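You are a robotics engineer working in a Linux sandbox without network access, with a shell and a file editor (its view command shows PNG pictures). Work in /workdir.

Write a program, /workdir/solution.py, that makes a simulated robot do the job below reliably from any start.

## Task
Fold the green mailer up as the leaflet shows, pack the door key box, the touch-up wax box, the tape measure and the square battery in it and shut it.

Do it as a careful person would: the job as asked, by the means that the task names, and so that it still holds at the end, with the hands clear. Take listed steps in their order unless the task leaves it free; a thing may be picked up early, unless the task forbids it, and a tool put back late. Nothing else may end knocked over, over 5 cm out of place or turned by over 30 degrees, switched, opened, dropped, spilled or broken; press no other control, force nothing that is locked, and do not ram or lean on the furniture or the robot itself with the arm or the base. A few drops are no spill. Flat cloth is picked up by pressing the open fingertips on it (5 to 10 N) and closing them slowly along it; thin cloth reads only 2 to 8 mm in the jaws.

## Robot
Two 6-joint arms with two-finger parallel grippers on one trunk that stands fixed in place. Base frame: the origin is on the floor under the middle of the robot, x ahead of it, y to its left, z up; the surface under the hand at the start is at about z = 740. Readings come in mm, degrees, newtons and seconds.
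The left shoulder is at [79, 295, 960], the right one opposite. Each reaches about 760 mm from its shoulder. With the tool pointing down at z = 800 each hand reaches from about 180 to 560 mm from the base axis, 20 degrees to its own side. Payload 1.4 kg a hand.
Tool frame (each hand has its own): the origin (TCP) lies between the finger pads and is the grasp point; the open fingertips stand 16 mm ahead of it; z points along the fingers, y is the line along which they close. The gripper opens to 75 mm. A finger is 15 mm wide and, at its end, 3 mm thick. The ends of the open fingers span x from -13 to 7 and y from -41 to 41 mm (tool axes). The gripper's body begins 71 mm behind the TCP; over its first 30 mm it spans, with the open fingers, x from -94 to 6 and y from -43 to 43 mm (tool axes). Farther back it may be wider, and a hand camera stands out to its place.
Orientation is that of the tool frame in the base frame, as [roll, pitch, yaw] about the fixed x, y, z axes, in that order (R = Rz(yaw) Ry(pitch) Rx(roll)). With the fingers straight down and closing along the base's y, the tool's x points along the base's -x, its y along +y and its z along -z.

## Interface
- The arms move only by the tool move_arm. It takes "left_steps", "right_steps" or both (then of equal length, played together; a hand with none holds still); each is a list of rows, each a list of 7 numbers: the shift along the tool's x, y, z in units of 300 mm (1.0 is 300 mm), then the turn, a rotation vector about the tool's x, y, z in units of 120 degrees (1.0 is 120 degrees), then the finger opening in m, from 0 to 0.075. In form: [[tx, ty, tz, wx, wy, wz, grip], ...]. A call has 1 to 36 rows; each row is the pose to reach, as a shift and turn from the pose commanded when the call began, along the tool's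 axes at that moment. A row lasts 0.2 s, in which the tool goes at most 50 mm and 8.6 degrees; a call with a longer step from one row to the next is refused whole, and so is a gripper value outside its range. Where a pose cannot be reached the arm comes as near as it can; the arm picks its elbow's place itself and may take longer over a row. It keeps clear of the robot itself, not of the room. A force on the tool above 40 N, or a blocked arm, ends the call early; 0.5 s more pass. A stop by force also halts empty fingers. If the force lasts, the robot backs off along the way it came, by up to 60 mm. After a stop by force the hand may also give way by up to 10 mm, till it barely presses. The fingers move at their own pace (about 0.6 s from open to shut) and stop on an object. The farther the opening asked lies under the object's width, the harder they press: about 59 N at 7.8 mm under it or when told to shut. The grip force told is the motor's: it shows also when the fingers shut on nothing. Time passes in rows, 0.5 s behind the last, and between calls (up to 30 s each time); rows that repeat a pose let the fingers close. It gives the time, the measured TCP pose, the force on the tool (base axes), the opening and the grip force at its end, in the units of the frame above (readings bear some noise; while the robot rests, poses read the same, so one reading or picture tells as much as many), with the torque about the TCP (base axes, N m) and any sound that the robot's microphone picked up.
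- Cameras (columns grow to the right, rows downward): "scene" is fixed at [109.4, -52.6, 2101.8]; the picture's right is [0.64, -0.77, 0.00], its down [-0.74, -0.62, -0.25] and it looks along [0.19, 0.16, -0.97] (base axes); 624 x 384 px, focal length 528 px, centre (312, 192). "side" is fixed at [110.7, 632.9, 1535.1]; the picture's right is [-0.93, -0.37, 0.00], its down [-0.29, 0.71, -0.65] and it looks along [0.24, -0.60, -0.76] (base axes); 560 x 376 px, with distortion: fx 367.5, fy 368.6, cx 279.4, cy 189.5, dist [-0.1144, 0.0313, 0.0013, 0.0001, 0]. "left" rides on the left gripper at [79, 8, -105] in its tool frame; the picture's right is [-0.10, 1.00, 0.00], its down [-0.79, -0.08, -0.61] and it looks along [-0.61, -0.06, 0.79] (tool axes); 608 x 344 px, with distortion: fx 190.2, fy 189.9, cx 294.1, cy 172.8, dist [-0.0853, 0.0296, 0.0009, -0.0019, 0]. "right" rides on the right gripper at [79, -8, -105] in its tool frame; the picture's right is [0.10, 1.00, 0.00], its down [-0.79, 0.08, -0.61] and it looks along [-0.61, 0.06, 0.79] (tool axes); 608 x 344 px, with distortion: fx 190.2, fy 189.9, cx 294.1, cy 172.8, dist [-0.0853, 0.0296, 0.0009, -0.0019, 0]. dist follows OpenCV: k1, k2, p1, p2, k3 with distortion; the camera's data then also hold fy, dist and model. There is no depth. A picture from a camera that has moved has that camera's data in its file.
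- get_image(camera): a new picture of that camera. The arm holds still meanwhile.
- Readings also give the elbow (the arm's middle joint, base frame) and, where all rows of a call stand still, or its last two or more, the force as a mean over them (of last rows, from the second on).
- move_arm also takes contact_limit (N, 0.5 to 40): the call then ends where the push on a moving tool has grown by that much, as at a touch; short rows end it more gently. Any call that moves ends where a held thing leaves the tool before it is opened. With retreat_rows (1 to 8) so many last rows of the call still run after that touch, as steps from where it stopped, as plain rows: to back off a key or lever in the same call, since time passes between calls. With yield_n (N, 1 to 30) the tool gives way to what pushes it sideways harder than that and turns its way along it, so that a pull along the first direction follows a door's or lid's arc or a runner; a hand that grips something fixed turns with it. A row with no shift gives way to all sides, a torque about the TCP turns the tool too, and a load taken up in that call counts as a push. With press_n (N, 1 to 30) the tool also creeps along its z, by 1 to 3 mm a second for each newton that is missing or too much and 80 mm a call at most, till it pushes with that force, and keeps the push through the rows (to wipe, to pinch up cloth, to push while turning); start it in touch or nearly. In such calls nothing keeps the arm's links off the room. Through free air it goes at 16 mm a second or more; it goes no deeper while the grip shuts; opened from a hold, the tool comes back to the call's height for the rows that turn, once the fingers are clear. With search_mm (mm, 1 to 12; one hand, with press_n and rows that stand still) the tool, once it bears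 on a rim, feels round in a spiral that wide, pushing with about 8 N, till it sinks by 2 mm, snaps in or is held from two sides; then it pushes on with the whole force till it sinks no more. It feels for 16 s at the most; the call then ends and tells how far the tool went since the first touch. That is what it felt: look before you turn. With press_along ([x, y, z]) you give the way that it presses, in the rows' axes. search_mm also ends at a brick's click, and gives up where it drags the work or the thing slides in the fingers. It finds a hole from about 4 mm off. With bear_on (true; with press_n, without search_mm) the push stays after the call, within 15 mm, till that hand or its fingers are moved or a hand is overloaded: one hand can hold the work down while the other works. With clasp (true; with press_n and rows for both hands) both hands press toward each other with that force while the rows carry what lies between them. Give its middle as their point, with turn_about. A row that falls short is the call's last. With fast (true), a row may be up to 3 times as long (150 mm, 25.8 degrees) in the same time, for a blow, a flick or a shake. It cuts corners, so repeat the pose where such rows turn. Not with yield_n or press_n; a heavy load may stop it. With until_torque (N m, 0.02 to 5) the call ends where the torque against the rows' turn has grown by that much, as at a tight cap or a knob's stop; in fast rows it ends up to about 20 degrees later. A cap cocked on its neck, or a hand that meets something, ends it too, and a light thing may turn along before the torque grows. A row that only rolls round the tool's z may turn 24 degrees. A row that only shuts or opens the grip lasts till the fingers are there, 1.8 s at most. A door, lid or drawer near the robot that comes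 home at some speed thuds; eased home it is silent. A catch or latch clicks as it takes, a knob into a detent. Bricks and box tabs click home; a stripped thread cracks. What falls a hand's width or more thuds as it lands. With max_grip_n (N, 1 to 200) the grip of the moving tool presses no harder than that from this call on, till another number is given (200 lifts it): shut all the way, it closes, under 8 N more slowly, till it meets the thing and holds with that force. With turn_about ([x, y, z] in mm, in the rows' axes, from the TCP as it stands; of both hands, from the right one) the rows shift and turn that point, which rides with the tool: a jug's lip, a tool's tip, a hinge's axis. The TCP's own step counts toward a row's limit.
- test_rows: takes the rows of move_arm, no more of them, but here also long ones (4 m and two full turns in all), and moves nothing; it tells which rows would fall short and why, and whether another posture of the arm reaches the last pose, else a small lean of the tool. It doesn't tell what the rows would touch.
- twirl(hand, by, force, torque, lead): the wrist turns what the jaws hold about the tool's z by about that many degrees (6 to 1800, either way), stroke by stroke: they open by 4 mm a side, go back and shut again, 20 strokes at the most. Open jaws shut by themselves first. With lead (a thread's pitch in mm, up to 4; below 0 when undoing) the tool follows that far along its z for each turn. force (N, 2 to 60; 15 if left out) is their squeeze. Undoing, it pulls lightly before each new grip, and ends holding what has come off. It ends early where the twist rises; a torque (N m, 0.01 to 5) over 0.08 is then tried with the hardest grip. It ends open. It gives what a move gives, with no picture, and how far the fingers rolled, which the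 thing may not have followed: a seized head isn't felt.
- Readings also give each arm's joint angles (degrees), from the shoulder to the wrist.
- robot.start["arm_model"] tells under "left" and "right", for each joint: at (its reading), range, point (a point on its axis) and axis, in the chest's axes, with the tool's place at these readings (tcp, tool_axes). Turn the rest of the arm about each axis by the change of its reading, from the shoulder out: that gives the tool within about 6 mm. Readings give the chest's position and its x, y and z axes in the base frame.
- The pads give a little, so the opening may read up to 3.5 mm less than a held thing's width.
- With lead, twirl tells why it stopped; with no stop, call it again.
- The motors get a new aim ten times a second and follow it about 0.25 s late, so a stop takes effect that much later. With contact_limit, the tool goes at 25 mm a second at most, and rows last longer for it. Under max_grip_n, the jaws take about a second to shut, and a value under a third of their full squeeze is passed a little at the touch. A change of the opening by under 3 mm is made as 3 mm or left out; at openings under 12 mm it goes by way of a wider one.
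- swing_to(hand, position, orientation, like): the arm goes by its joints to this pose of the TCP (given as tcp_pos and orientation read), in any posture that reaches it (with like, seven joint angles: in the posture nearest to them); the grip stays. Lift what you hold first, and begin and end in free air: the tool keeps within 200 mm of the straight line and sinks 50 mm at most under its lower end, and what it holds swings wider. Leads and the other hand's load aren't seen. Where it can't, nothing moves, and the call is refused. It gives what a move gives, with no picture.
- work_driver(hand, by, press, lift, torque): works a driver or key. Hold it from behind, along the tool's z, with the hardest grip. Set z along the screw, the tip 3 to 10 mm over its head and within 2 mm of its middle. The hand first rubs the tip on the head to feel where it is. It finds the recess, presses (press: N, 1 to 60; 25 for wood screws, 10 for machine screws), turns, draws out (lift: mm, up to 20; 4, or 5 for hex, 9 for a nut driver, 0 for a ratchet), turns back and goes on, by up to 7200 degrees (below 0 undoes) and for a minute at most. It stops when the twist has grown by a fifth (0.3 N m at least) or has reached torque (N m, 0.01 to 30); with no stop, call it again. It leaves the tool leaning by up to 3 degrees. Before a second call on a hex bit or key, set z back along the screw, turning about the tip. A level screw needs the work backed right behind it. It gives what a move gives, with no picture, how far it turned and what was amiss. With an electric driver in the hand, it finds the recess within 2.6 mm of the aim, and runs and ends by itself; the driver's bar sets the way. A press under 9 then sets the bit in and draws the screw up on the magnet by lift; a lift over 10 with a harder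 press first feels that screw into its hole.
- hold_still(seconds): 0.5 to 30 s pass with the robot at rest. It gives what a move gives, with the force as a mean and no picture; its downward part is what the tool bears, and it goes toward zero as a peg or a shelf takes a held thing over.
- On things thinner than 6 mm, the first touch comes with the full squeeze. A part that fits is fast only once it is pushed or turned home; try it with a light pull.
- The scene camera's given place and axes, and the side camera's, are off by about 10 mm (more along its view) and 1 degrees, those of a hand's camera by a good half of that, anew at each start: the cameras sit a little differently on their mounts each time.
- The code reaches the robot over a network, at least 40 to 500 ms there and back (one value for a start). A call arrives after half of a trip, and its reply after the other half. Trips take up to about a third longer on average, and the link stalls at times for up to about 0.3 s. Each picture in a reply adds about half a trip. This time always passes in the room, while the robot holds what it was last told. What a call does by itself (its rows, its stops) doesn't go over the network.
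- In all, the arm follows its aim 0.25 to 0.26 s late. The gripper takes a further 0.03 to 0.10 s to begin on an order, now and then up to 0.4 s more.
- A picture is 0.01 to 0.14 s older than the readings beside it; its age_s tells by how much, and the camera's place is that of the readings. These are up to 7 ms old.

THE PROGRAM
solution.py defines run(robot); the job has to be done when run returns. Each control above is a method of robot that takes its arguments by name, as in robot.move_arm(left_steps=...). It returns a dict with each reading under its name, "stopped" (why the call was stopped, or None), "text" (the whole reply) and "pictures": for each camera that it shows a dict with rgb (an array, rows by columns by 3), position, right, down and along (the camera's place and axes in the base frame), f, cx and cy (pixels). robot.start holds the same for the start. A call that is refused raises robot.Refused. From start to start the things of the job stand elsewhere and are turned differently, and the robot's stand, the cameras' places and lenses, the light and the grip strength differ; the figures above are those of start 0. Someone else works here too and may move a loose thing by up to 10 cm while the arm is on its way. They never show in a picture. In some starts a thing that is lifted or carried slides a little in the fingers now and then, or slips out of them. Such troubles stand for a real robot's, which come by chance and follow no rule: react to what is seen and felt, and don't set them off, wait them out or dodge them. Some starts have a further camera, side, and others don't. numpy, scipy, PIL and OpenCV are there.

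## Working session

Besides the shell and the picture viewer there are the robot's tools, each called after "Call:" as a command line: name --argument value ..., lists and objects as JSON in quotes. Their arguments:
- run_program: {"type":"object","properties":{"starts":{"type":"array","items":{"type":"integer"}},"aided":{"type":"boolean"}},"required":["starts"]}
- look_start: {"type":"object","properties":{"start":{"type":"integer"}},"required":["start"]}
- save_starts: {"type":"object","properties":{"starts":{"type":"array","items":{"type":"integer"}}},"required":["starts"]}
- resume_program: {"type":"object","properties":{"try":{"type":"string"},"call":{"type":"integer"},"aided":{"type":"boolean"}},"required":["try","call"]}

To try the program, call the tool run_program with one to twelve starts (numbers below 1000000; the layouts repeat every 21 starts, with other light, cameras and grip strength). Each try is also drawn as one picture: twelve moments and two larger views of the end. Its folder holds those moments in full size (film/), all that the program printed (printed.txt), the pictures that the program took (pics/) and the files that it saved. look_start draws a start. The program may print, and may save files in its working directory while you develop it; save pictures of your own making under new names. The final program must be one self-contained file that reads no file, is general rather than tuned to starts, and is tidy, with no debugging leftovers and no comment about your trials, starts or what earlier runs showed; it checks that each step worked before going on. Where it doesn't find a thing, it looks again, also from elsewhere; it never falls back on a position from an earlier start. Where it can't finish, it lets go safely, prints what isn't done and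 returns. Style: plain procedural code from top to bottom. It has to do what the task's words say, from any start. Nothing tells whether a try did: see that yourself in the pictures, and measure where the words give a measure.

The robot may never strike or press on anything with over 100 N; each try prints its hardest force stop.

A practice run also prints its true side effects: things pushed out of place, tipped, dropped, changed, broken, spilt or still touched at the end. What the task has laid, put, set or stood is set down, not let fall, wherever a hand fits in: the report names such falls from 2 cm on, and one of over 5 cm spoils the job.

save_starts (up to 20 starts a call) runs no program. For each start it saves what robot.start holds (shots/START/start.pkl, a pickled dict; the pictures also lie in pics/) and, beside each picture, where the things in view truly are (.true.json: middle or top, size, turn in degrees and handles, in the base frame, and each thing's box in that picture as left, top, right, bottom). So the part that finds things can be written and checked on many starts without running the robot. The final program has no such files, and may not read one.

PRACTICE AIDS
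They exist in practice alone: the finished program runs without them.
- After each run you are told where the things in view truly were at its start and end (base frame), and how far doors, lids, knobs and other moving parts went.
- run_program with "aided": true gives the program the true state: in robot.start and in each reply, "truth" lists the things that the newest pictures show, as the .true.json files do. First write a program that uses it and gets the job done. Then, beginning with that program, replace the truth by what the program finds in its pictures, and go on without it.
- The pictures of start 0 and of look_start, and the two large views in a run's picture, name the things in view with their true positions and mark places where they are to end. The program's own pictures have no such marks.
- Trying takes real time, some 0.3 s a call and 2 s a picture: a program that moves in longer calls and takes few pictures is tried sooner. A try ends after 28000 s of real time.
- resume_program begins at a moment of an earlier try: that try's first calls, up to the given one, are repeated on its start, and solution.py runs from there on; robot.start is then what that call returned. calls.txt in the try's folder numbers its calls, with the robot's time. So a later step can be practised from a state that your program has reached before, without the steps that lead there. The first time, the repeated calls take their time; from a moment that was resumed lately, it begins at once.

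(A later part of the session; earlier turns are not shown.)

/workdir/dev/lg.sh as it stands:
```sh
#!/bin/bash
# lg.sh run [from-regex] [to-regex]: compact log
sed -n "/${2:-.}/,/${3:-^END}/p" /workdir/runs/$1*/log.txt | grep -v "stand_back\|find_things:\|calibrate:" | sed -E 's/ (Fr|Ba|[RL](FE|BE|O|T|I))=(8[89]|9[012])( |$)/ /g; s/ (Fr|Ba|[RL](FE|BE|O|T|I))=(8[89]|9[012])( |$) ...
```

Call:
run_program --starts '[5,7,14,17,18,19]' --aided true

```text
start 5: the program ran to its end; ended at 595 s after 283 calls; force stops 0; side effects: none; picture: runs/053_start5/film.png
truly, at the start (base frame, mm): green mailer middle [459.0, 2.0, 741.0], turned -113.0 degrees; door key box middle [462.0, 392.0, 748.0], turned -3.0 degrees; green mailer inside top [463.0, 1.0, 743.0], turned -113.0 degrees; touch-up wax box middle [582.0, 304.0, 748.0], turned 98.0 degrees; tape measure middle [521.0, -241.0, 748.0], turned -108.0 degrees; square battery middle [354.0, -264.0, 748.0], turned -130.0 degrees; green mailer left front ear middle [426.0, 134.0, 741.0], turned to -0.0 degrees (shut 90.0, open 0.0); green mailer front wall middle [383.0, 34.0, 741.0], turned to 0.0 degrees (shut 90.0, open 0.0); green mailer right front ear middle [342.0, -66.0, 741.0], turned to -0.0 degrees (shut 90.0, open 0.0); green mailer left outer wall middle [505.0, 111.0, 741.0], turned to -0.0 degrees (shut 90.0, open 0.0); green mailer right inner wall middle [389.0, -165.0, 741.0], turned to 0.0 degrees (shut 90.0, open 0.0); green mailer right wall top middle [401.0, -136.0, 741.0], turned to 0.0 degrees (shut 90.0, open 0.0); green mailer right outer wall middle [414.0, -106.0, 741.0], turned to -0.0 degrees (shut 90.0, open 0.0); green mailer left wall top middle [517.0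, 140.0, 741.0], turned to 0.0 degrees (shut 90.0, open 0.0); green mailer left inner wall middle [530.0, 170.0, 741.0], turned to 0.0 degrees (shut 90.0, open 0.0); green mailer right back ear middle [492.0, -129.0, 741.0], turned to 0.0 degrees (shut 90.0, open 0.0)
truly, at the end (base frame, mm): green mailer middle [382.0, 18.0, 741.0], turned -89.0 degrees; door key box middle [462.0, 392.0, 748.0], turned -3.0 degrees; green mailer inside top [386.0, 18.0, 743.0], turned -89.0 degrees; touch-up wax box middle [359.0, 348.0, 748.0], turned -168.0 degrees; tape measure middle [518.0, -339.0, 748.0], turned -64.0 degrees; square battery middle [357.0, -341.0, 748.0], turned -179.0 degrees; green mailer left lid wing middle [458.0, 118.0, 850.0], turned to 0.4 degrees (shut 90.0, open 0.0); green mailer right lid wing middle [463.0, -78.0, 850.0], turned to 0.3 degrees (shut 90.0, open 0.0); green mailer left inner wall middle [378.0, 200.0, 742.0], turned to -0.0 degrees (shut 90.0, open 0.0); green mailer tuck flap middle [478.0, 20.0, 925.0], turned to 0.5 degrees (shut 90.0, open 0.0); green mailer right inner wall middle [386.0, -163.0, 742.0], turned to 0.4 degrees (shut 90.0, open 0.0); green mailer left back ear middle [417.0, 105.0, 774.0], turned to 88.2 degrees (shut 90.0, open 0.0); green mailer left wall top middle [378.0, 168.0, 742.0], turned to -0.0 degrees (shut 90.0, open 0.0); green mailer left front ear middle [344.0, 101.0, 773.0], turned to 92.6 degrees (shut 90.0, open 0.0); green mailer right wall top middle [385.0, -131.0, 742.0], turned to 0.5 degrees (shut 90.0, open 0.0); green mailer left outer wall middle [379.0, 136.0, 742.0], turned to 0.2 degrees (shut 90.0, open 0.0)
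truly, parts that move: green mailer left front ear turns from 90 (shut) to 0 (open) degrees: -0 at the start, -5 to 172 on the way, 92.6 at the end; green mailer front wall turns from 90 (shut) to 0 (open) degrees: 0 at the start, 0 to 138.3 on the way, 80.2 at the end; green mailer right front ear turns from 90 (shut) to 0 (open) degrees: -0 at the start, -5 to 172 on the way, 98.3 at the end; green mailer left outer wall turns from 90 (shut) to 0 (open) degrees: -0 at the start, -0 to 2.8 on the way, 0.2 at the end; green mailer right inner wall turns from 90 (shut) to 0 (open) degrees: 0 at the start, 0 to 0.4 on the way, 0.4 at the end; green mailer right wall top turns from 90 (shut) to 0 (open) degrees: 0 at the start, 0 to 0.7 on the way, 0.5 at the end; green mailer right outer wall turns from 90 (shut) to 0 (open) degrees: -0 at the start, -0.2 to 0.8 on the way, 0.1 at the end; green mailer left wall top turns from 90 (shut) to 0 (open) degrees: 0 at the start, 0 to 0 on the way, -0 at the end
Not done: turning the right ears in failed. The mailer is not packed and shut.

start 7: the program ran to its end; ended at 1309 s after 585 calls; force stops 1, the hardest at 40 N; side effects: none; picture: runs/053_start7/film.png
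truly, at the start (base frame, mm): green mailer middle [462.0, 6.0, 741.0], turned -107.0 degrees; door key box middle [593.0, 325.0, 748.0], turned 3.0 degrees; green mailer inside top [466.0, 5.0, 743.0], turned -107.0 degrees; touch-up wax box middle [627.0, 218.0, 748.0], turned -138.0 degrees; tape measure middle [536.0, -238.0, 748.0], turned 16.0 degrees; square battery middle [443.0, -317.0, 748.0], turned -90.0 degrees; green mailer left front ear middle [416.0, 134.0, 741.0], turned to -0.0 degrees (shut 90.0, open 0.0); green mailer front wall middle [383.0, 30.0, 741.0], turned to 0.0 degrees (shut 90.0, open 0.0); green mailer right front ear middle [353.0, -74.0, 741.0], turned to -0.0 degrees (shut 90.0, open 0.0); green mailer right wall top middle [419.0, -137.0, 741.0], turned to 0.0 degrees (shut 90.0, open 0.0); green mailer right inner wall middle [410.0, -168.0, 741.0], turned to 0.0 degrees (shut 90.0, open 0.0); green mailer right outer wall middle [429.0, -106.0, 741.0], turned to -0.0 degrees (shut 90.0, open 0.0); green mailer left outer wall middle [496.0, 119.0, 741.0], turned to -0.0 degrees (shut 90.0, open 0.0); green mailer left wall top middle [506.0, 150.0, 741.0], turned to 0.0 degrees (shut 90.0, open 0.0); green mailer left inner wall middle [515.0, 180.0, 741.0], turned to 0.0 degrees (shut 90.0, open 0.0); green mailer right back ear middle [509.0, -121.0, 741.0], turned to 0.0 degrees (shut 90.0, open 0.0)
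truly, at the end (base frame, mm): green mailer middle [395.0, 2.0, 741.0], turned -90.0 degrees; door key box middle [401.0, 51.0, 751.0], turned -1.0 degrees; green mailer inside top [399.0, 2.0, 743.0], turned -90.0 degrees; touch-up wax box middle [402.0, 7.0, 751.0], turned 179.0 degrees; tape measure middle [416.0, -46.0, 751.0], turned -89.0 degrees; square battery middle [375.0, -45.0, 751.0], turned 91.0 degrees; green mailer right wall top middle [395.0, -83.0, 799.0], turned to 92.6 degrees (shut 90.0, open 0.0); green mailer left wall top middle [395.0, 88.0, 799.0], turned to 92.6 degrees (shut 90.0, open 0.0); green mailer right outer wall middle [395.0, -86.0, 771.0], turned to 89.5 degrees (shut 90.0, open 0.0); green mailer right lid wing middle [396.0, -74.0, 776.0], turned to 91.1 degrees (shut 90.0, open 0.0); green mailer left outer wall middle [395.0, 91.0, 771.0], turned to 89.5 degrees (shut 90.0, open 0.0); green mailer right inner wall middle [395.0, -79.0, 771.0], turned to 86.7 degrees (shut 90.0, open 0.0); green mailer right front ear middle [364.0, -83.0, 769.0], turned to 89.5 degrees (shut 90.0, open 0.0); green mailer right back ear middle [425.0, -83.0, 769.0], turned to 89.5 degrees (shut 90.0, open 0.0); green mailer left lid wing middle [396.0, 78.0, 776.0], turned to 94.8 degrees (shut 90.0, open 0.0); green mailer left inner wall middle [395.0, 84.0, 771.0], turned to 86.7 degrees (shut 90.0, open 0.0)
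truly, parts that move: green mailer left front ear turns from 90 (shut) to 0 (open) degrees: -0 at the start, -5 to 172 on the way, 89.5 at the end; green mailer front wall turns from 90 (shut) to 0 (open) degrees: 0 at the start, 0 to 138.3 on the way, 89.4 at the end; green mailer right front ear turns from 90 (shut) to 0 (open) degrees: -0 at the start, -5 to 172 on the way, 89.5 at the end; green mailer right wall top turns from 90 (shut) to 0 (open) degrees: 0 at the start, 0 to 97.7 on the way, 92.6 at the end; green mailer right inner wall turns from 90 (shut) to 0 (open) degrees: 0 at the start, -0.1 to 103.3 on the way, 86.7 at the end; green mailer right outer wall turns from 90 (shut) to 0 (open) degrees: -0 at the start, -0.1 to 90.7 on the way, 89.5 at the end; green mailer left outer wall turns from 90 (shut) to 0 (open) degrees: -0 at the start, -0 to 90.5 on the way, 89.5 at the end; green mailer left wall top turns from 90 (shut) to 0 (open) degrees: 0 at the start, -0.1 to 99.2 on the way, 92.6 at the end
Trouble with laying the mailer crosswise: stopped in row 26 (right hand): the force on the tool passed its limit at 40 N (the readings are from after the stop); the commanded pose is now the measured one.
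The mailer is folded, packed and shut.

start 14: the program ran to its end; ended at 1165 s after 544 calls; force stops 0; side effects: none; picture: runs/053_start14/film.png
truly, at the start (base frame, mm): green mailer middle [372.0, -69.0, 741.0], turned -37.0 degrees; door key box middle [304.0, 406.0, 748.0], turned 119.0 degrees; green mailer inside top [374.0, -66.0, 743.0], turned -37.0 degrees; touch-up wax box middle [393.0, 282.0, 748.0], turned 103.0 degrees; tape measure middle [393.0, -274.0, 748.0], turned 43.0 degrees; square battery middle [248.0, -255.0, 748.0], turned -36.0 degrees; green mailer right front ear middle [409.0, -200.0, 741.0], turned to -0.0 degrees (shut 90.0, open 0.0); green mailer front wall middle [322.0, -135.0, 741.0], turned to 0.0 degrees (shut 90.0, open 0.0); green mailer right outer wall middle [465.0, -140.0, 741.0], turned to -0.0 degrees (shut 90.0, open 0.0); green mailer right wall top middle [491.0, -160.0, 741.0], turned to 0.0 degrees (shut 90.0, open 0.0); green mailer right inner wall middle [516.0, -179.0, 741.0], turned to 0.0 degrees (shut 90.0, open 0.0); green mailer left back ear middle [334.0, 61.0, 741.0], turned to 0.0 degrees (shut 90.0, open 0.0); green mailer left lid wing middle [393.0, 122.0, 741.0], turned to 0.0 degrees (shut 90.0, open 0.0); green mailer left front ear middle [236.0, -69.0, 741.0], turned to -0.0 degrees (shut 90.0, open 0.0); green mailer left inner wall middle [227.0, 40.0, 741.0], turned to 0.0 degrees (shut 90.0, open 0.0); green mailer left wall top middle [252.0, 21.0, 741.0], turned to 0.0 degrees (shut 90.0, open 0.0)
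truly, at the end (base frame, mm): green mailer middle [382.0, -10.0, 741.0], turned -92.0 degrees; door key box middle [386.0, 42.0, 751.0], turned 179.0 degrees; green mailer inside top [386.0, -10.0, 743.0], turned -92.0 degrees; touch-up wax box middle [383.0, -4.0, 751.0], turned 178.0 degrees; tape measure middle [402.0, -56.0, 751.0], turned 93.0 degrees; square battery middle [360.0, -55.0, 751.0], turned 88.0 degrees; green mailer right wall top middle [379.0, -95.0, 799.0], turned to 93.6 degrees (shut 90.0, open 0.0); green mailer left wall top middle [384.0, 75.0, 799.0], turned to 93.1 degrees (shut 90.0, open 0.0); green mailer right outer wall middle [379.0, -98.0, 771.0], turned to 89.5 degrees (shut 90.0, open 0.0); green mailer left outer wall middle [385.0, 79.0, 771.0], turned to 89.5 degrees (shut 90.0, open 0.0); green mailer right lid wing middle [380.0, -86.0, 776.0], turned to 92.1 degrees (shut 90.0, open 0.0); green mailer left lid wing middle [385.0, 67.0, 776.0], turned to 88.9 degrees (shut 90.0, open 0.0); green mailer right back ear middle [409.0, -96.0, 769.0], turned to 89.5 degrees (shut 90.0, open 0.0); green mailer right inner wall middle [379.0, -91.0, 771.0], turned to 85.7 degrees (shut 90.0, open 0.0); green mailer left back ear middle [414.0, 74.0, 769.0], turned to 89.5 degrees (shut 90.0, open 0.0); green mailer left inner wall middle [384.0, 71.0, 771.0], turned to 86.2 degrees (shut 90.0, open 0.0)
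truly, parts that move: green mailer right front ear turns from 90 (shut) to 0 (open) degrees: -0 at the start, -6.1 to 172 on the way, 89.5 at the end; green mailer front wall turns from 90 (shut) to 0 (open) degrees: 0 at the start, 0 to 138.9 on the way, 89.4 at the end; green mailer right outer wall turns from 90 (shut) to 0 (open) degrees: -0 at the start, -0.2 to 90.7 on the way, 89.5 at the end; green mailer right wall top turns from 90 (shut) to 0 (open) degrees: 0 at the start, 0 to 96.7 on the way, 93.6 at the end; green mailer right inner wall turns from 90 (shut) to 0 (open) degrees: 0 at the start, 0 to 101.9 on the way, 85.7 at the end; green mailer left back ear turns from 90 (shut) to 0 (open) degrees: 0 at the start, -6.1 to 155.2 on the way, 89.5 at the end; green mailer left lid wing turns from 90 (shut) to 0 (open) degrees: 0 at the start, 0 to 156.1 on the way, 88.9 at the end; green mailer left front ear turns from 90 (shut) to 0 (open) degrees: -0 at the start, -6.1 to 172 on the way, 89.5 at the end
Trouble with putting the touch-up wax box aside: the touch-up wax box slipped out of the fingers.
Trouble with shutting the lid: the finger missed the tuck flap.
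The mailer is folded, packed and shut.

start 17: the program ran to its end; ended at 883 s after 388 calls; force stops 0; side effects: none; picture: runs/053_start17/film.png
truly, at the start (base frame, mm): green mailer middle [426.0, 62.0, 741.0], turned 111.0 degrees; door key box middle [343.0, 474.0, 748.0], turned 165.0 degrees; green mailer inside top [422.0, 61.0, 743.0], turned 111.0 degrees; touch-up wax box middle [275.0, 203.0, 748.0], turned -168.0 degrees; tape measure middle [331.0, -240.0, 748.0], turned -97.0 degrees; square battery middle [376.0, -145.0, 748.0], turned 112.0 degrees; green mailer left lid wing middle [306.0, -88.0, 741.0], turned to 0.0 degrees (shut 90.0, open 0.0); green mailer right inner wall middle [362.0, 232.0, 741.0], turned to 0.0 degrees (shut 90.0, open 0.0); green mailer right wall top middle [373.0, 203.0, 741.0], turned to 0.0 degrees (shut 90.0, open 0.0); green mailer left back ear middle [388.0, -68.0, 741.0], turned to 0.0 degrees (shut 90.0, open 0.0); green mailer right outer wall middle [384.0, 172.0, 741.0], turned to -0.0 degrees (shut 90.0, open 0.0); green mailer right back ear middle [311.0, 135.0, 741.0], turned to 0.0 degrees (shut 90.0, open 0.0); green mailer lid middle [272.0, 4.0, 741.0], turned to -0.0 degrees (shut 90.0, open 0.0); green mailer back wall middle [348.0, 33.0, 741.0], turned to -0.0 degrees (shut 90.0, open 0.0); green mailer tuck flap middle [199.0, -23.0, 741.0], turned to -0.0 degrees (shut 90.0, open 0.0); green mailer left outer wall middle [467.0, -48.0, 741.0], turned to -0.0 degrees (shut 90.0, open 0.0)
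truly, at the end (base frame, mm): green mailer middle [403.0, -2.0, 741.0], turned -89.0 degrees; door key box middle [343.0, 474.0, 748.0], turned 165.0 degrees; green mailer inside top [407.0, -2.0, 743.0], turned -89.0 degrees; touch-up wax box middle [353.0, 349.0, 748.0], turned -179.0 degrees; tape measure middle [356.0, -345.0, 748.0], turned 88.0 degrees; square battery middle [480.0, -345.0, 748.0], turned -179.0 degrees; green mailer right lid wing middle [460.0, -99.0, 853.0], turned to -0.0 degrees (shut 90.0, open 0.0); green mailer left lid wing middle [457.0, 97.0, 853.0], turned to 0.8 degrees (shut 90.0, open 0.0); green mailer right wall top middle [404.0, -87.0, 799.0], turned to 94.0 degrees (shut 90.0, open 0.0); green mailer left wall top middle [401.0, 84.0, 799.0], turned to 94.3 degrees (shut 90.0, open 0.0); green mailer tuck flap middle [460.0, -1.0, 930.0], turned to 0.3 degrees (shut 90.0, open 0.0); green mailer right outer wall middle [405.0, -90.0, 771.0], turned to 89.5 degrees (shut 90.0, open 0.0); green mailer left outer wall middle [401.0, 87.0, 771.0], turned to 89.5 degrees (shut 90.0, open 0.0); green mailer right front ear middle [374.0, -87.0, 769.0], turned to 89.5 degrees (shut 90.0, open 0.0); green mailer right inner wall middle [404.0, -83.0, 771.0], turned to 85.3 degrees (shut 90.0, open 0.0); green mailer right back ear middle [435.0, -86.0, 769.0], turned to 89.5 degrees (shut 90.0, open 0.0)
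truly, parts that move: green mailer left lid wing turns from 90 (shut) to 0 (open) degrees: 0 at the start, 0 to 1.2 on the way, 0.8 at the end; green mailer right inner wall turns from 90 (shut) to 0 (open) degrees: 0 at the start, 0 to 103.1 on the way, 85.3 at the end; green mailer right wall top turns from 90 (shut) to 0 (open) degrees: 0 at the start, -0.1 to 95.9 on the way, 94 at the end; green mailer left back ear turns from 90 (shut) to 0 (open) degrees: 0 at the start, -20.8 to 155.3 on the way, 89.5 at the end; green mailer right outer wall turns from 90 (shut) to 0 (open) degrees: -0 at the start, -0 to 90.5 on the way, 89.5 at the end; green mailer right back ear turns from 90 (shut) to 0 (open) degrees: 0 at the start, -8.9 to 157.3 on the way, 89.5 at the end; green mailer lid turns from 90 (shut) to 0 (open) degrees: -0 at the start, -4.1 to 3.6 on the way, -0.5 at the end; green mailer back wall turns from 90 (shut) to 0 (open) degrees: -0 at the start, -0.2 to 145.2 on the way, 89.4 at the end
Trouble with packing the door key box: the door key box is no longer where it was.
Trouble with packing the door key box: the door key box is no longer where it was.
Trouble with packing the door key box: the door key box is no longer where it was.
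Trouble with packing the door key box: the door key box is no longer where it was.
Trouble with packing the door key box: the door key box is no longer where it was.
Not done: packing the door key box failed. The mailer is not packed and shut.

start 18: the program ran to its end; ended at 1132 s after 501 calls; force stops 0; side effects: none; picture: runs/053_start18/film.png
truly, at the start (base frame, mm): green mailer middle [458.0, 133.0, 741.0], turned -134.0 degrees; door key box middle [373.0, 310.0, 748.0], turned 110.0 degrees; green mailer inside top [460.0, 131.0, 743.0], turned -134.0 degrees; touch-up wax box middle [575.0, 430.0, 748.0], turned 70.0 degrees; tape measure middle [408.0, -279.0, 748.0], turned 90.0 degrees; square battery middle [654.0, -223.0, 748.0], turned 89.0 degrees; green mailer right inner wall middle [331.0, 3.0, 741.0], turned to 0.0 degrees (shut 90.0, open 0.0); green mailer right wall top middle [353.0, 26.0, 741.0], turned to 0.0 degrees (shut 90.0, open 0.0); green mailer right outer wall middle [376.0, 49.0, 741.0], turned to -0.0 degrees (shut 90.0, open 0.0); green mailer right back ear middle [441.0, -1.0, 741.0], turned to 0.0 degrees (shut 90.0, open 0.0); green mailer right front ear middle [323.0, 112.0, 741.0], turned to -0.0 degrees (shut 90.0, open 0.0); green mailer right lid wing middle [508.0, -52.0, 741.0], turned to 0.0 degrees (shut 90.0, open 0.0); green mailer front wall middle [398.0, 191.0, 741.0], turned to 0.0 degrees (shut 90.0, open 0.0); green mailer left front ear middle [475.0, 268.0, 741.0], turned to -0.0 degrees (shut 90.0, open 0.0); green mailer back wall middle [517.0, 75.0, 741.0], turned to -0.0 degrees (shut 90.0, open 0.0); green mailer lid middle [576.0, 19.0, 741.0], turned to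 -0.0 degrees (shut 90.0, open 0.0)
truly, at the end (base frame, mm): green mailer middle [395.0, -3.0, 741.0], turned -90.0 degrees; door key box middle [403.0, 46.0, 751.0], turned 178.0 degrees; green mailer inside top [399.0, -3.0, 743.0], turned -90.0 degrees; touch-up wax box middle [403.0, 2.0, 751.0], turned -1.0 degrees; tape measure middle [419.0, -49.0, 751.0], turned -179.0 degrees; square battery middle [376.0, -48.0, 751.0], turned 92.0 degrees; green mailer right wall top middle [395.0, -88.0, 799.0], turned to 93.2 degrees (shut 90.0, open 0.0); green mailer left wall top middle [395.0, 83.0, 799.0], turned to 93.1 degrees (shut 90.0, open 0.0); green mailer right outer wall middle [395.0, -91.0, 771.0], turned to 89.5 degrees (shut 90.0, open 0.0); green mailer right lid wing middle [395.0, -80.0, 776.0], turned to 89.2 degrees (shut 90.0, open 0.0); green mailer left outer wall middle [395.0, 86.0, 771.0], turned to 89.5 degrees (shut 90.0, open 0.0); green mailer right front ear middle [364.0, -88.0, 769.0], turned to 89.5 degrees (shut 90.0, open 0.0); green mailer right inner wall middle [395.0, -84.0, 771.0], turned to 86.1 degrees (shut 90.0, open 0.0); green mailer left lid wing middle [396.0, 73.0, 776.0], turned to 93.6 degrees (shut 90.0, open 0.0); green mailer right back ear middle [424.0, -88.0, 769.0], turned to 89.5 degrees (shut 90.0, open 0.0); green mailer left inner wall middle [395.0, 79.0, 771.0], turned to 86.2 degrees (shut 90.0, open 0.0)
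truly, parts that move: green mailer right inner wall turns from 90 (shut) to 0 (open) degrees: 0 at the start, 0 to 103.3 on the way, 86.1 at the end; green mailer right wall top turns from 90 (shut) to 0 (open) degrees: 0 at the start, -0.1 to 98 on the way, 93.2 at the end; green mailer right outer wall turns from 90 (shut) to 0 (open) degrees: -0 at the start, -0.2 to 90.5 on the way, 89.5 at the end; green mailer right back ear turns from 90 (shut) to 0 (open) degrees: 0 at the start, -9.1 to 155.1 on the way, 89.5 at the end; green mailer right front ear turns from 90 (shut) to 0 (open) degrees: -0 at the start, -4.9 to 172 on the way, 89.5 at the end; green mailer right lid wing turns from 90 (shut) to 0 (open) degrees: 0 at the start, -0.2 to 158.1 on the way, 89.2 at the end; green mailer front wall turns from 90 (shut) to 0 (open) degrees: 0 at the start, 0 to 138.2 on the way, 89.4 at the end; green mailer left front ear turns from 90 (shut) to 0 (open) degrees: -0 at the start, -4.9 to 172 on the way, 89.5 at the end
The mailer is folded, packed and shut.

start 19: the program ran to its end; ended at 1179 s after 563 calls; force stops 0; side effects: none; picture: runs/053_start19/film.png
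truly, at the start (base frame, mm): green mailer middle [430.0, -11.0, 741.0], turned 31.0 degrees; door key box middle [458.0, 314.0, 748.0], turned -109.0 degrees; green mailer inside top [428.0, -7.0, 743.0], turned 31.0 degrees; touch-up wax box middle [365.0, 317.0, 748.0], turned -28.0 degrees; tape measure middle [425.0, -243.0, 748.0], turned -143.0 degrees; square battery middle [504.0, -155.0, 748.0], turned -123.0 degrees; green mailer lid middle [344.0, 129.0, 741.0], turned to -0.0 degrees (shut 90.0, open 0.0); green mailer tuck flap middle [304.0, 196.0, 741.0], turned to -0.0 degrees (shut 90.0, open 0.0); green mailer left lid wing middle [260.0, 79.0, 741.0], turned to 0.0 degrees (shut 90.0, open 0.0); green mailer back wall middle [387.0, 60.0, 741.0], turned to -0.0 degrees (shut 90.0, open 0.0); green mailer left back ear middle [295.0, 2.0, 741.0], turned to 0.0 degrees (shut 90.0, open 0.0); green mailer right lid wing middle [428.0, 181.0, 741.0], turned to 0.0 degrees (shut 90.0, open 0.0); green mailer right back ear middle [480.0, 116.0, 741.0], turned to 0.0 degrees (shut 90.0, open 0.0); green mailer left outer wall middle [330.0, -72.0, 741.0], turned to -0.0 degrees (shut 90.0, open 0.0); green mailer left wall top middle [302.0, -89.0, 741.0], turned to 0.0 degrees (shut 90.0, open 0.0); green mailer left inner wall middle [275.0, -106.0, 741.0], turned to 0.0 degrees (shut 90.0, open 0.0)
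truly, at the end (base frame, mm): green mailer middle [472.0, 38.0, 741.0], turned -83.0 degrees; door key box middle [472.0, 87.0, 751.0], turned -174.0 degrees; green mailer inside top [476.0, 39.0, 743.0], turned -83.0 degrees; touch-up wax box middle [476.0, 40.0, 751.0], turned 7.0 degrees; tape measure middle [498.0, -8.0, 751.0], turned -82.0 degrees; square battery middle [454.0, -12.0, 751.0], turned -85.0 degrees; green mailer left lid wing middle [463.0, 135.0, 818.0], turned to -16.0 degrees (shut 90.0, open 0.0); green mailer left wall top middle [462.0, 123.0, 799.0], turned to 94.9 degrees (shut 90.0, open 0.0); green mailer left front ear middle [431.0, 119.0, 769.0], turned to 89.5 degrees (shut 90.0, open 0.0); green mailer left outer wall middle [461.0, 126.0, 771.0], turned to 89.5 degrees (shut 90.0, open 0.0); green mailer left inner wall middle [462.0, 119.0, 770.0], turned to 84.7 degrees (shut 90.0, open 0.0); green mailer left back ear middle [491.0, 126.0, 769.0], turned to 89.5 degrees (shut 90.0, open 0.0); green mailer lid middle [475.0, 38.0, 813.0], turned to 74.7 degrees (shut 90.0, open 0.0); green mailer right wall top middle [483.0, -46.0, 799.0], turned to 93.2 degrees (shut 90.0, open 0.0); green mailer tuck flap middle [423.0, 32.0, 800.0], turned to 101.0 degrees (shut 90.0, open 0.0); green mailer right lid wing middle [478.0, -39.0, 792.0], turned to 88.5 degrees (shut 90.0, open 0.0)
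truly, parts that move: green mailer lid turns from 90 (shut) to 0 (open) degrees: -0 at the start, -17 to 88.9 on the way, 74.7 at the end; green mailer tuck flap turns from 90 (shut) to 0 (open) degrees: -0 at the start, -0 to 140.2 on the way, 101 at the end; green mailer left lid wing turns from 90 (shut) to 0 (open) degrees: 0 at the start, -17.8 to 12 on the way, -16 at the end; green mailer back wall turns from 90 (shut) to 0 (open) degrees: -0 at the start, -0.2 to 146.4 on the way, 90.8 at the end; green mailer left back ear turns from 90 (shut) to 0 (open) degrees: 0 at the start, -10.8 to 159.5 on the way, 89.5 at the end; green mailer right lid wing turns from 90 (shut) to 0 (open) degrees: 0 at the start, 0 to 153.5 on the way, 88.5 at the end; green mailer right back ear turns from 90 (shut) to 0 (open) degrees: 0 at the start, -23.9 to 155.6 on the way, 89.5 at the end; green mailer left outer wall turns from 90 (shut) to 0 (open) degrees: -0 at the start, -0 to 90.6 on the way, 89.5 at the end
Trouble with shutting the lid: the mailer has been moved.
Not done: shutting the lid failed. The mailer is not packed and shut.
```

```bash
cd /workdir; W=200 dev/lg.sh 053_start5 "ATTEMPT turning the left" | head -70; echo; W=200 dev/lg.sh 053_start19 "ATTEMPT folding the tuck" | head -70
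```

```text
ATTEMPT turning the left ears in call 213 t420
214 t426 take_front:4 r(136,-90,117) w54 F(0,5,0) box(396,-1,-90) Fr=82 Ba=81 RBE=-9
215 t427 take_front:5 r(45,-64,82) w54 F(2,-4,0) box(396,-1,-90) Fr=82 Ba=81 RBE=-9
217 t429 take_front:7 r(47,-62,37) w54 F(0,0,3) box(396,-1,-90) Fr=82 Ba=81 RBE=-9
218 t430 take_front:8 r(44,-55,38) w3 F(2,-6,2) box(396,1,-89) Fr=85 Ba=80 RBE=-9
219 t432 slide_mailer:5 r(42,-55,40) w3 F(0,2,-3) box(398,2,-89) Fr=84 Ba=80 RBE=-9
220 t435 take_front:12 r(48,-59,35) w3 F(1,0,13) box(395,-1,-90) Fr=84 Ba=80 RBE=-9
SURVEY 222 (394,0,-90) err [-0.6  0.7  0.2] Fr=86/84 Ba=80/80 RBE=0/-9 LBE=0 cpu 0.5
223 t439 fold_ear:6 l(-182,80,70) w0 F(0,0,2) box(395,-1,-90) Fr=84 Ba=80 RBE=-9 LBE=-9
224 t441 fold_ear:7 l(-110,83,23) w0 F(0,2,2) box(395,-1,-90) Fr=83 Ba=80 LBE=-9
226 t450 fold_ear:8 l(-54,51,33) w0 F(-3,-4,3) box(395,-1,-90) Fr=83 Ba=63 LBE=156
227 t454 fold_ear:9 l(-174,24,46) w0 F(2,-4,1) box(395,-1,-90) Fr=83 
228 t455 fold_ear:6 l(-181,-86,72) w0 F(-1,4,-2) box(395,-1,-90) Fr=83 Ba=65 RBE=-9
229 t457 fold_ear:7 l(-111,-88,22) w0 F(-1,-3,3) box(395,-1,-90) Fr=83 Ba=65 
231 t466 fold_ear:8 l(-55,-48,28) w0 F(-1,4,-1) box(397,-2,-91) Fr=83 Ba=65 LFE=172 
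232 t470 fold_ear:9 l(-174,-28,45) w0 F(2,0,-3) box(397,-2,-91) Fr=83 Ba=65 LFE=98 
SURVEY 235 (396,-1,-91) err [-0.1  0.9  0. ] Fr=83/83 Ba=65/65 LFE=89/98 RBE=0/-9 LBE=97/88 cpu 1.2
ATTEMPT turning the right ears in call 235 t474
236 t477 release_front:3 r(43,-60,37) w3 F(1,0,-4) box(397,-1,-91) Fr=83 Ba=65 LFE=98 RBE=-9 
237 t479 release_front:4 r(45,-58,38) w44 F(0,-1,-2) box(397,-1,-91) Fr=83 Ba=65 LFE=98 RBE=-9 
238 t480 release_front:5 r(134,-76,122) w44 F(-2,3,0) box(397,-1,-91) Fr=83 Ba=65 RBE=-9
SURVEY 242 (397,-1,-91) err [ 0.4 -0.3  0. ] Fr=86 Ba=64 LFE=89/98 RBE=0/-9 LBE=97/88 cpu 1.2
243 t489 take_front:4 l(-136,-90,116) w54 F(1,5,0) box(397,-1,-91) Fr=83 Ba=65 LFE=98 
244 t490 take_front:5 l(-47,-65,79) w54 F(-4,-3,0) box(397,-1,-91) Fr=83 Ba=65 LFE=98 
246 t492 take_front:7 l(-47,-64,36) w54 F(-1,1,3) box(397,-1,-91) Fr=83 Ba=65 LFE=98 
247 t494 take_front:8 l(-43,-55,39) w3 F(-1,-5,1) box(400,-5,-91) Fr=84 Ba=66 LFE=98 
248 t496 slide_mailer:5 l(-45,-59,38) w3 F(2,5,-2) box(397,-1,-90) Fr=85 Ba=67 LFE=98 
249 t499 take_front:12 l(-47,-60,35) w3 F(-1,2,14) box(397,0,-90) Fr=83 Ba=67 LFE=98 
SURVEY 251 (395,1,-89) err [-1.9  0.5  0.5] Fr=86/83 Ba=64/67 Li=6/0 LFE=89/98 RBE=0 LBE=97/88 cpu 0.5
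252 t503 fold_ear:6 r(182,81,71) w0 F(0,1,3) box(397,-1,-90) Fr=83 LFE=98 RBE=-9 
253 t504 fold_ear:7 r(126,91,19) w0 F(4,2,2) box(399,2,-88) Fr=83 LFE=98 RBE=-37 
255 t514 fold_ear:8 r(51,57,40) w0 F(1,-3,3) box(399,1,-88) Fr=83 Ba=79 LFE=98 RBE=-18 
256 t517 fold_ear:9 r(176,30,46) w0 F(-1,-4,-1) box(399,1,-88) Fr=83 LFE=98 RBE=-18 
257 t519 fold_ear:6 r(180,-83,76) w0 F(0,3,-3) box(399,1,-88) Fr=83 Ba=79 LFE=98 
258 t520 fold_ear:7 r(111,-89,23) w0 F(0,-3,2) box(399,1,-88) Fr=83 Ba=79 LFE=98 
260 t530 fold_ear:8 r(53,-46,28) w0 F(1,7,-2) box(399,1,-88) Fr=83 Ba=79 RFE=172 LFE=98 RBE=-18 
261 t533 fold_ear:9 r(175,-26,45) w0 F(0,0,-4) box(399,1,-88) Fr=83 RFE=98 LFE=98 RBE=-18 
SURVEY 264 (397,3,-88) err [-1.9  1.6 -0.4] Fr=84/83 Ba=79/79 RFE=101/98 LFE=89/98 RBE=-12 LBE=97/88 cpu 1.3
265 t542 fold_ear:6 r(182,81,70) w0 F(0,0,2) box(399,1,-88) Fr=83 LFE=98 RBE=-18 
266 t543 fold_ear:7 r(112,80,24) w0 F(1,-1,3) box(399,1,-88) Fr=84 RFE=98 LFE=98 RBE=-44 
268 t553 fold_ear:8 r(51,57,40) w0 F(2,-3,3) box(399,1,-88) Fr=83 Ba=77 RFE=98 LFE=98 RBE=-20 
269 t556 fold_ear:9 r(175,32,50) w0 F(-2,-5,3) box(399,1,-88) Fr=83 RFE=98 LFE=98 RBE=-20 
SURVEY 272 (397,4,-88) err [-1.6  2.1 -0.3] Fr=84/83 Ba=76/77 RFE=101/98 LFE=89/98 RBE=-13 LBE=97/88 cpu 1.5
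273 t565 fold_ear:6 r(181,80,71) w0 F(0,0,2) box(399,1,-88) Fr=83 LFE=98 RBE=-20 
274 t566 fold_ear:7 r(112,79,24) w0 F(1,0,2) box(399,1,-88) Fr=84 RFE=98 LFE=98 RBE=-44 
276 t576 fold_ear:8 r(51,56,39) w0 F(1,-4,4) box(399,1,-88) Fr=83 Ba=76 RFE=98 LFE=98 RBE=-21 
277 t579 fold_ear:9 r(175,29,47) w0 F(-1,-5,2) box(399,1,-88) Fr=83 RFE=98 LFE=98 RBE=-21 
SURVEY 280 (397,4,-88) err [-1.5  2.2 -0.3] Fr=84/83 Ba=76/76 RFE=101/98 LFE=89/98 RBE=-14 LBE=97/88 cpu 1.2
PRINT Not done: turning the right ears in failed. The mailer is not packed and shut.
281 t587 let_go:12 l(-45,-60,35) w19 F(-1,0,-2) box(390,12,-87)^3/3 Fr=80 Ba=76 RFE=98 LFE=93 
282 t590 let_go:13 l(-91,-67,149) w19 F(1,-1,-4) box(391,14,-89) Fr=80 Ba=77 LFE=93 
END t595 calls 283

ATTEMPT folding the tuck flap call 427 t883
428 t890 take_front:4 r(135,-86,116) w54 F(-1,5,0) box(414,-9,-90) RO=90 RT=94 RI=86
429 t891 take_front:5 r(44,-62,80) w54 F(4,-5,0) box(414,-9,-90) LFE=90 RT=94 RI=86
431 t893 take_front:7 r(47,-60,37) w54 F(-1,0,2) box(414,-9,-90) LFE=90 RT=94 RI=86
432 t895 take_front:8 r(47,-55,38) w3 F(2,-6,2) box(412,-10,-90) LFE=90 RT=94 RI=86
433 t897 slide_mailer:5 r(35,-72,38) w3 F(-2,6,-2) box(397,-1,-90) LFE=90 RT=94 RI=86
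434 t899 take_front:12 r(47,-54,36) w3 F(1,2,12) box(397,-1,-90) LFE=90 RT=94 RI=86
SURVEY 436 (402,-1,-91) err [ 4.9 -0.  -0.6] Fr=90/90 Ba=90/90 RFE=90/90 LFE=90/90 RBE=90/90 RO=90/90 RT=90/94 RI=90/86 cpu 0.6
437 t904 crease_tuck:1 l(-99,54,220) w50 F(-1,1,3) box(397,-1,-90) RBE=90 RT=94 RI=86
438 t906 crease_tuck:2 l(-43,52,197) w50 F(-3,1,2) box(397,-1,-90) RBE=90 RT=94 RI=86
439 t908 crease_tuck:3 l(-44,55,197) w2 F(0,-1,3) box(397,-1,-90) RBE=90 RT=94 RI=86
441 t918 crease_tuck:6 l(-43,60,164) w2 F(-4,-4,4) box(397,-1,-91) Li=-17 Tu=101 RT=93 LT=94 RI=86
442 t922 crease_tuck:7 l(-43,30,186) w2 F(-1,4,1) box(398,-2,-91) Li=-3 Tu=55 RT=93 RI=86
443 t923 crease_tuck:8 l(-44,31,183) w24 F(-2,1,3) box(397,-2,-91) Li=-3 Tu=56 RT=93 RI=86
444 t924 crease_tuck:9 l(-107,14,209) w24 F(3,5,-1) box(397,-2,-91) Tu=56 RT=93 RI=86
SURVEY 447 (403,0,-91) err [6.1 1.1 0.2] Fr=90/90 Ba=90/90 Tu=53 RFE=90/90 LFE=90/90 RBE=90/90 RO=90/90 RT=90/93 RI=90/86 cpu 0.9
ATTEMPT folding the left wing call 447 t930
448 t936 fold_wing:6 l(-189,17,137) w0 F(1,0,2) box(397,-1,-90) Li=-3 RT=93 RI=86
449 t938 fold_wing:7 l(-113,75,105) w0 F(-1,7,-3) box(397,-1,-90) LBE=90 RT=93 LT=94 RI=86
451 t950 fold_wing:8 l(-55,79,138) w0 F(-7,-4,4) box(396,-1,-90) Li=4 Tu=55 LW=9 RT=93 LT=94 RI=86
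452 t954 fold_wing:9 l(-168,16,125) w0 F(0,0,-3) box(396,-1,-90) RBE=90 LW=9 RT=93 LT=94 RI=86
SURVEY 455 (406,-1,-89) err [ 9.8 -0.4  1.1] Fr=90/90 Ba=90/91 Li=10/5 Tu=53 RFE=90/90 LFE=90/90 RBE=90/90 LW=16 RO=90/90 RT=90/93 RI=90/86 cpu 1.0
456 t965 fold_wing:6 l(-190,17,139) w0 F(1,0,2) box(396,-1,-90) Li=5 LW=9 RT=93 RI=86
457 t967 fold_wing:7 l(-113,78,107) w0 F(-1,6,-2) box(396,-1,-90) RBE=90 LW=9 RT=93 LT=94 RI=86
459 t979 fold_wing:8 l(-54,76,135) w0 F(-6,-5,3) box(396,-1,-90) Li=7 Tu=52 LW=10 RT=93 LT=94 RI=86
460 t983 fold_wing:9 l(-167,15,124) w0 F(1,1,-3) box(396,-1,-90) RBE=90 LW=9 RT=93 LT=94 RI=86
SURVEY 463 (405,-1,-90) err [ 9.7 -0.1  0.2] Fr=90/90 Ba=90/91 Li=11/6 Tu=53 RFE=90/90 LFE=90/90 RBE=90/90 LW=93 RO=90/90 RT=90/93 RI=90/86 cpu 0.8
ATTEMPT folding the right wing call 463 t988
464 t992 release_front:3 r(46,-55,41) w3 F(1,-6,-1) box(403,-1,-89)^3/0 Li=6 RO=90 RT=93 RI=86
465 t993 release_front:4 r(44,-52,39) w44 F(2,-4,2) box(403,-1,-89) Li=5 RO=90 RT=93 RI=86
466 t995 release_front:5 r(134,-74,120) w44 F(-2,5,0) box(403,-1,-89) Li=5 Tu=49 LW=9 RT=93 RI=86
SURVEY 470 (410,-2,-90) err [ 7.1 -1.3 -0.8] Li=10 Tu=53/49 RFE=90/90 LFE=90/90 LW=93/9 RO=90/90 LO=90/90 RT=90/93 LT=90/94 RI=90/86 cpu 1.2
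471 t1004 take_front:4 l(-135,-85,118) w54 F(0,4,-1) box(403,-1,-89) Li=5 Tu=49 LW=9 LT=94 LI=85
472 t1006 take_front:5 l(-44,-59,84) w54 F(-3,-5,1) box(403,-1,-89) Li=4 Tu=49 LW=9 LT=94 LI=85
474 t1008 take_front:7 l(-44,-57,40) w54 F(0,1,4) box(403,-1,-89) Li=4 LW=9 LT=94 LI=85
475 t1010 take_front:8 l(-43,-54,41) w3 F(-2,-6,4) box(409,-1,-90) Li=4 LW=9 LT=94 LI=85
476 t1012 slide_mailer:5 l(-44,-61,41) w3 F(2,7,-1) box(405,1,-89) Li=4 LW=9 LT=94 LI=85
477 t1014 take_front:12 l(-44,-47,39) w3 F(-1,3,12) box(405,1,-89) Li=4 LW=9 LT=94 LI=85
SURVEY 479 (405,0,-90) err [-0.1 -1.  -1.4] Fr=90/89 Ba=90/91 Tu=53 RFE=90/90 LFE=90/90 LBE=90/90 LW=93/9 LO=90/90 LT=90/94 LI=90/85 cpu 0.7
480 t1020 fold_wing:6 r(190,17,137) w0 F(0,0,1) box(405,1,-89) Li=4 LW=9 LT=94 LI=85
481 t1022 fold_wing:7 r(114,76,107) w0 F(0,6,-2) box(405,1,-89) LBE=90 RT=93 LT=94 LI=85
483 t1034 fold_wing:8 r(47,52,116) w0 F(3,-5,1) box(404,1,-89) Li=-7 Tu=49 RW=154 RT=93 LT=94 LI=85
484 t1038 fold_wing:9 r(169,16,123) w0 F(0,0,-4) box(404,1,-89) LBE=90 RW=87 LW=9 RT=93 LT=94 LI=85
SURVEY 487 (413,1,-88) err [9.5 0.3 0.5] Fr=90/88 Ba=90/89 Tu=53 RFE=90/90 LFE=90/90 LBE=90/90 RW=90 LW=93/9 LO=90/90 LT=90/94 LI=90/85 cpu 1.1
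ATTEMPT shutting the lid call 487 t1043
488 t1047 release_front:3 l(-44,-56,44) w3 F(-3,-5,-1) box(410,4,-88)^3/1 LFE=90 LW=9 LT=94 LI=85
489 t1048 release_front:4 l(-42,-52,41) w44 F(-1,-3,2) box(411,3,-88) LFE=90 LW=9 LT=94 LI=85
490 t1050 release_front:5 l(-133,-73,119) w44 F(2,5,0) box(411,3,-88) Tu=49 RW=87 LW=9 LT=94 LI=85
SURVEY 494 (419,6,-88) err [8.2 2.4 0.3] Tu=53/49 RFE=90/90 LFE=90/90 RW=90/87 LW=93/9 RO=90/90 LO=90/90 RT=90/93 LT=90/94 LI=90/85 cpu 1.3
495 t1060 press_tuck:6 r(154,20,224) w60 F(0,7,3) box(411,3,-88) Tu=49 RW=87 LW=9 RT=93 LT=94 RI=86
496 t1062 press_tuck:7 r(4,49,223) w60 F(5,-9,-5) box(411,3,-88) Tu=49 RW=87 LW=9 RT=93 LT=94 RI=86
GLANCE 499 (418,5,-88) err [7.5 2.3 0. ] Li=1/-0 Tu=48/49
500 t1066 press_tuck:10 r(6,55,212) w60 F(-2,3,2) box(411,3,-88) Tu=49 RW=87 LW=9 RT=93 LT=94 RI=86
501 t1068 press_tuck:12 r(7,54,185) w60 F(-1,0,4) box(411,3,-88) Tu=63 RW=87 LW=9 RT=93 LT=94 RI=86
502 t1069 press_tuck:12 r(8,50,170) w57 F(0,-2,5) box(411,3,-88) Tu=91 RW=87 LW=9 RT=93 LT=94 RI=86
503 t1071 press_tuck:12 r(8,41,160) w51 F(-1,-1,7) box(411,3,-88) Li=6 Tu=106 RW=87 LW=9 RT=93 LT=94 RI=86
GLANCE 506 (416,5,-88) err [ 5.2  1.6 -0.5] Li=7/6 Tu=106/106
507 t1075 shut_lid:5 r(7,43,156) w38 F(0,-3,5) box(411,3,-88) Li=4 Tu=117 RW=87 LW=9 RT=93 LT=94 RI=86
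508 t1077 shut_lid:5 r(7,36,145) w34 F(0,0,5) box(411,3,-88) Tu=127 RW=87 LW=9 RT=93 LT=94 RI=86
509 t1078 shut_lid:5 r(5,34,142) w27 F(-3,6,4) box(411,3,-88) Li=3 Tu=137 RW=87 LW=9 RT=93 LT=94 RI=86
510 t1080 shut_lid:5 r(5,16,137) w27/2 F(-3,6,5) box(411,3,-88) Li=13 Tu=136 RW=87 LW=9 RT=93 LT=94 RI=86
511 t1081 shut_lid:5 r(5,1,128) w27/3 F(-2,4,5) box(411,3,-88) Li=24 Tu=136 RW=87 LW=9 RT=93 LT=94 RI=86
512 t1083 shut_lid:5 r(5,-13,109) w27/3 F(-1,2,5) box(411,3,-88) Li=42 Tu=139 RW=87 LW=9 RT=93 LT=94 RI=86
513 t1084 shut_lid:5 r(5,-22,92) w27/3 F(2,-2,9) box(411,4,-88) Li=55 Tu=140 RW=88 RT=93 LT=94 RI=86
514 t1086 shut_lid:5 r(3,-26,76) w27/4 F(1,-1,6) box(413,5,-88) Li=70 Tu=139 RW=88 RT=93 LT=95 RI=86
515 t1088 shut_lid:7 r(3,-28,79) w41/3 F(1,-2,3) box(416,6,-88) Li=67 Tu=112 RW=88 RT=93 LT=95 RI=86
516 t1090 shut_lid:7 r(4,-36,79) w56 F(2,-3,3) box(415,6,-88) Li=69 Tu=103 RW=88 RT=93 LT=95 RI=86
517 t1092 shut_lid:7 r(5,-44,72) w67 F(1,-4,3) box(414,6,-88) Li=80 Tu=98 RW=89 RT=93 LT=95 RI=86
518 t1094 shut_lid:7 r(6,-49,62) w66 F(0,1,14) box(411,3,-88) Li=89 Tu=91 RW=89 RT=93 LT=95 RI=86
519 t1097 shut_lid:8 r(8,-48,62) w66 F(1,-2,14) box(411,3,-88) Li=89 Tu=91 RW=89 RT=93 LT=95 RI=86
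```

```bash
cd /workdir; grep -E "THING|SPOT|FIND|PRINT|pick_up" runs/053_start17/log.txt | cut -c1-170 | tail -32; cat dev/off.py
```

```text
  71 t138 pick_up:7 r(-180,121,67) w75 F(-2,0,3) box(422,61,110) 
   SPOT square battery 5.8 [ 368.3 -140.   -66.3] true [ 369.6 -145.1  111.4]
  73 t140 pick_up:16 r(-171,121,33) w50 F(-1,0,3) box(422,61,110) 
  74 t142 pick_up:17 r(-168,120,8) w50 F(-1,1,2) box(422,61,110) 
  75 t144 pick_up:18 r(-170,120,7) w26 F(-1,-1,2) box(422,61,110) 
  76 t145 pick_up:21 r(-171,122,31) w26/24 F(1,-1,-3) box(422,61,110) 
THING square battery [ 473.  -345.3    0. ] true [ 471.4 -346.3 -179.6] [748.   0.] in box [-399.3   94.1]
THING door key box [343.3 471.3 -15.9] true [343.4 474.2 164.4] [748.   0.] in box [-475.1  -47.9]
THING touch-up wax box [350.7 347.    0. ] true [ 352.   349.1 -179.6] [748.   0.] in box [-350.6  -43.1]
THING tape measure [ 352.  -347.3   -1.9] true [ 347.4 -344.9   87.4] [748.   0.] in box [343.6 -55.8]
THING square battery [ 474.3 -347.3    1. ] true [ 471.4 -346.3 -179.6] [748.   0.] in box [346.1  66.5]
  349 t810 pick_up:7 l(-472,-51,63) w75 F(-3,4,-2) box(398,-2,-90) Fr=90 Ba=89 RFE=90 RBE=90 RO=90 RT=94 RI=85
   SPOT door key box 0.4 [339.7 477.  -14.9] true [343.4 474.2 164.4]
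PRINT Trouble with packing the door key box: the door key box is no longer where it was.
THING door key box [343.  472.  -14.9] true [343.4 474.2 164.4] [748.   0.] in box [-475.4  -48.5]
  357 t826 pick_up:7 l(-472,-49,64) w75 F(-2,5,-2) box(398,-2,-90) Fr=90 Ba=89 RFE=90 RBE=90 RO=90 RT=94 RI=85
   SPOT door key box 0.4 [339.  476.7 -14.9] true [343.4 474.2 164.4]
PRINT Trouble with packing the door key box: the door key box is no longer where it was.
THING door key box [343.3 471.7 -14.9] true [343.4 474.2 164.4] [748.   0.] in box [-475.1  -48. ]
  365 t842 pick_up:7 l(-473,-50,65) w75 F(-3,4,-1) box(398,-2,-90) Fr=90 Ba=89 RFE=90 RBE=90 RO=90 RT=94 RI=85
   SPOT door key box 0.5 [339.  476.3 -14.9] true [343.4 474.2 164.4]
PRINT Trouble with packing the door key box: the door key box is no longer where it was.
THING door key box [343.  472.  -14.9] true [343.4 474.2 164.4] [748.   0.] in box [-475.5  -49. ]
  373 t857 pick_up:7 l(-472,-52,64) w75 F(-3,6,-1) box(398,-2,-90) Fr=90 Ba=89 RFE=90 RBE=90 RO=90 RT=94 RI=85
   SPOT door key box 0.4 [338.7 476.7 -14.9] true [343.4 474.2 164.4]
PRINT Trouble with packing the door key box: the door key box is no longer where it was.
THING door key box [343.3 471.7 -14.9] true [343.4 474.2 164.4] [748.   0.] in box [-475.1  -48.3]
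  381 t873 pick_up:7 l(-474,-51,65) w75 F(-3,3,-2) box(398,-2,-90) Fr=90 Ba=89 RFE=90 RBE=90 RO=90 RT=94 RI=85
   SPOT door key box 0.5 [339.  476.7 -14.9] true [343.4 474.2 164.4]
PRINT Trouble with packing the door key box: the door key box is no longer where it was.
THING door key box [343.3 471.7 -13.9] true [343.4 474.2 164.4] [748.   0.] in box [-475.1  -49. ]
PRINT Not done: packing the door key box failed. The mailer is not packed and shut.
# offline helpers on hook pickles
import pickle, glob, sys, copy, time
for f in 'a_core b_model c_see c_things d_fold e_pack f_run'.split(): exec(open('/workdir/src/%s.py' % f).read())
np.set_printoptions(precision=1, suppress=True, linewidth=220)
def short(n): return 'Tip' if n == 'base' else ''.join(w[0] for w in n.split()).upper() if ' ' in n else n[0].upper() + n[1]
def load(path, when='after'):
    d = pickle.load(open(path, 'rb')); S.clear(); S.update(copy.deepcopy(d.get(when) or d['after'])); S['folds'].setdefault('base', 0.0)
    for p in d['pics']:
        p['rgb'] = p['rgb'].astype(np.float32); p['green'] = green_share(p['rgb'])
    import os
    if 'scene' in S and 'other green' not in S:
        c = pickle.load(open(sorted(glob.glob(os.path.dirname(path) + '/cal_*'))[-1], 'rb')); p = c['pics'][-1]; p['rgb'] = p['rgb'].astype(np.float32); p['green'] = green_share(p['rgb'])
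        S['other green'] = (cv2.blur(p['green'], (7, 7)) > 0.6) & (cv2.dilate(silhouette(p, S['scene'], c['after']['place'], {}), np.ones((15, 15))) == 0)
    return d
def mapped(d, name='green mailer'):
    if name not in d['truth']: return None
    T = (np.eye(4) if d['map'] is None else d['map']) @ on_table(d['truth'][name][:3])
    return np.r_[T[:2, 3], np.degrees(np.arctan2(T[1, 0], T[0, 0]))]
def view(pic, gamma=0.6, scale=2, crop=None, lines=(), mask=True):
    im = (255 * (pic['rgb'] / 255) ** gamma).astype(np.uint8)
    if mask and 'clear' in pic: im = (im * (0.65 + 0.35 * pic['clear'][..., None])).astype(np.uint8)
    im = cv2.resize(im, None, fx=scale, fy=scale, interpolation=cv2.INTER_CUBIC)
    for pts, col in lines:
        cv2.polylines(im, [np.round(8 * ((project(pic, pic['camera'], pts)[0] + 0.5) * scale - 0.5)).astype(np.int32)], True, col, 1, cv2.LINE_AA, 3)
    if crop is not None:
        c, w, h = crop
        x, y = ((project(pic, pic['camera'], c)[0] + 0.5) * scale).astype(int)
        im = np.pad(im, ((2000, 2000), (2000, 2000), (0, 0)))[2000 + y - h // 2:2000 + y + h // 2, 2000 + x - w // 2:2000 + x + w // 2]
    return np.ascontiguousarray(im)
def thing_line(name, place, col, z=THICK): return apply(on_table(place), np.array([(1, 1, 0), (1, -1, 0), (-1, -1, 0), (-1, 1, 0)]) * [*np.divide(SIZE[name], 2), 0] + z * Z), col
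def box_lines(place, folds, col=(255, 255, 0), only=None):
    F = panel_frames(folds)
    return [(apply(on_table(place) @ F[n], np.pad(np.array(PANELS[n][3], float), ((0, 0), (0, 1))) + CARD / 2 * Z), col) for n in PANELS if only is None or n in only]
def sheet(ims, cols, path='/workdir/tmp/m.png', tags=None):
    h, w = max(i.shape[0] for i in ims), max(i.shape[1] for i in ims)
    out = np.zeros((h * -(-len(ims) // cols), w * cols, 3), np.uint8)
    for k, im in enumerate(ims):
        im = im if im.ndim == 3 else np.repeat(np.clip(im * 255, 0, 255).astype(np.uint8)[..., None], 3, 2)
        im = im.copy()
        if tags: cv2.putText(im, str(tags[k]), (3, 12), 0, 0.42, (255, 255, 255), 1, cv2.LINE_AA)
        out[k // cols * h:k // cols * h + im.shape[0], k % cols * w:k % cols * w + im.shape[1]] = im
    cv2.imwrite(path, out[..., ::-1])
```

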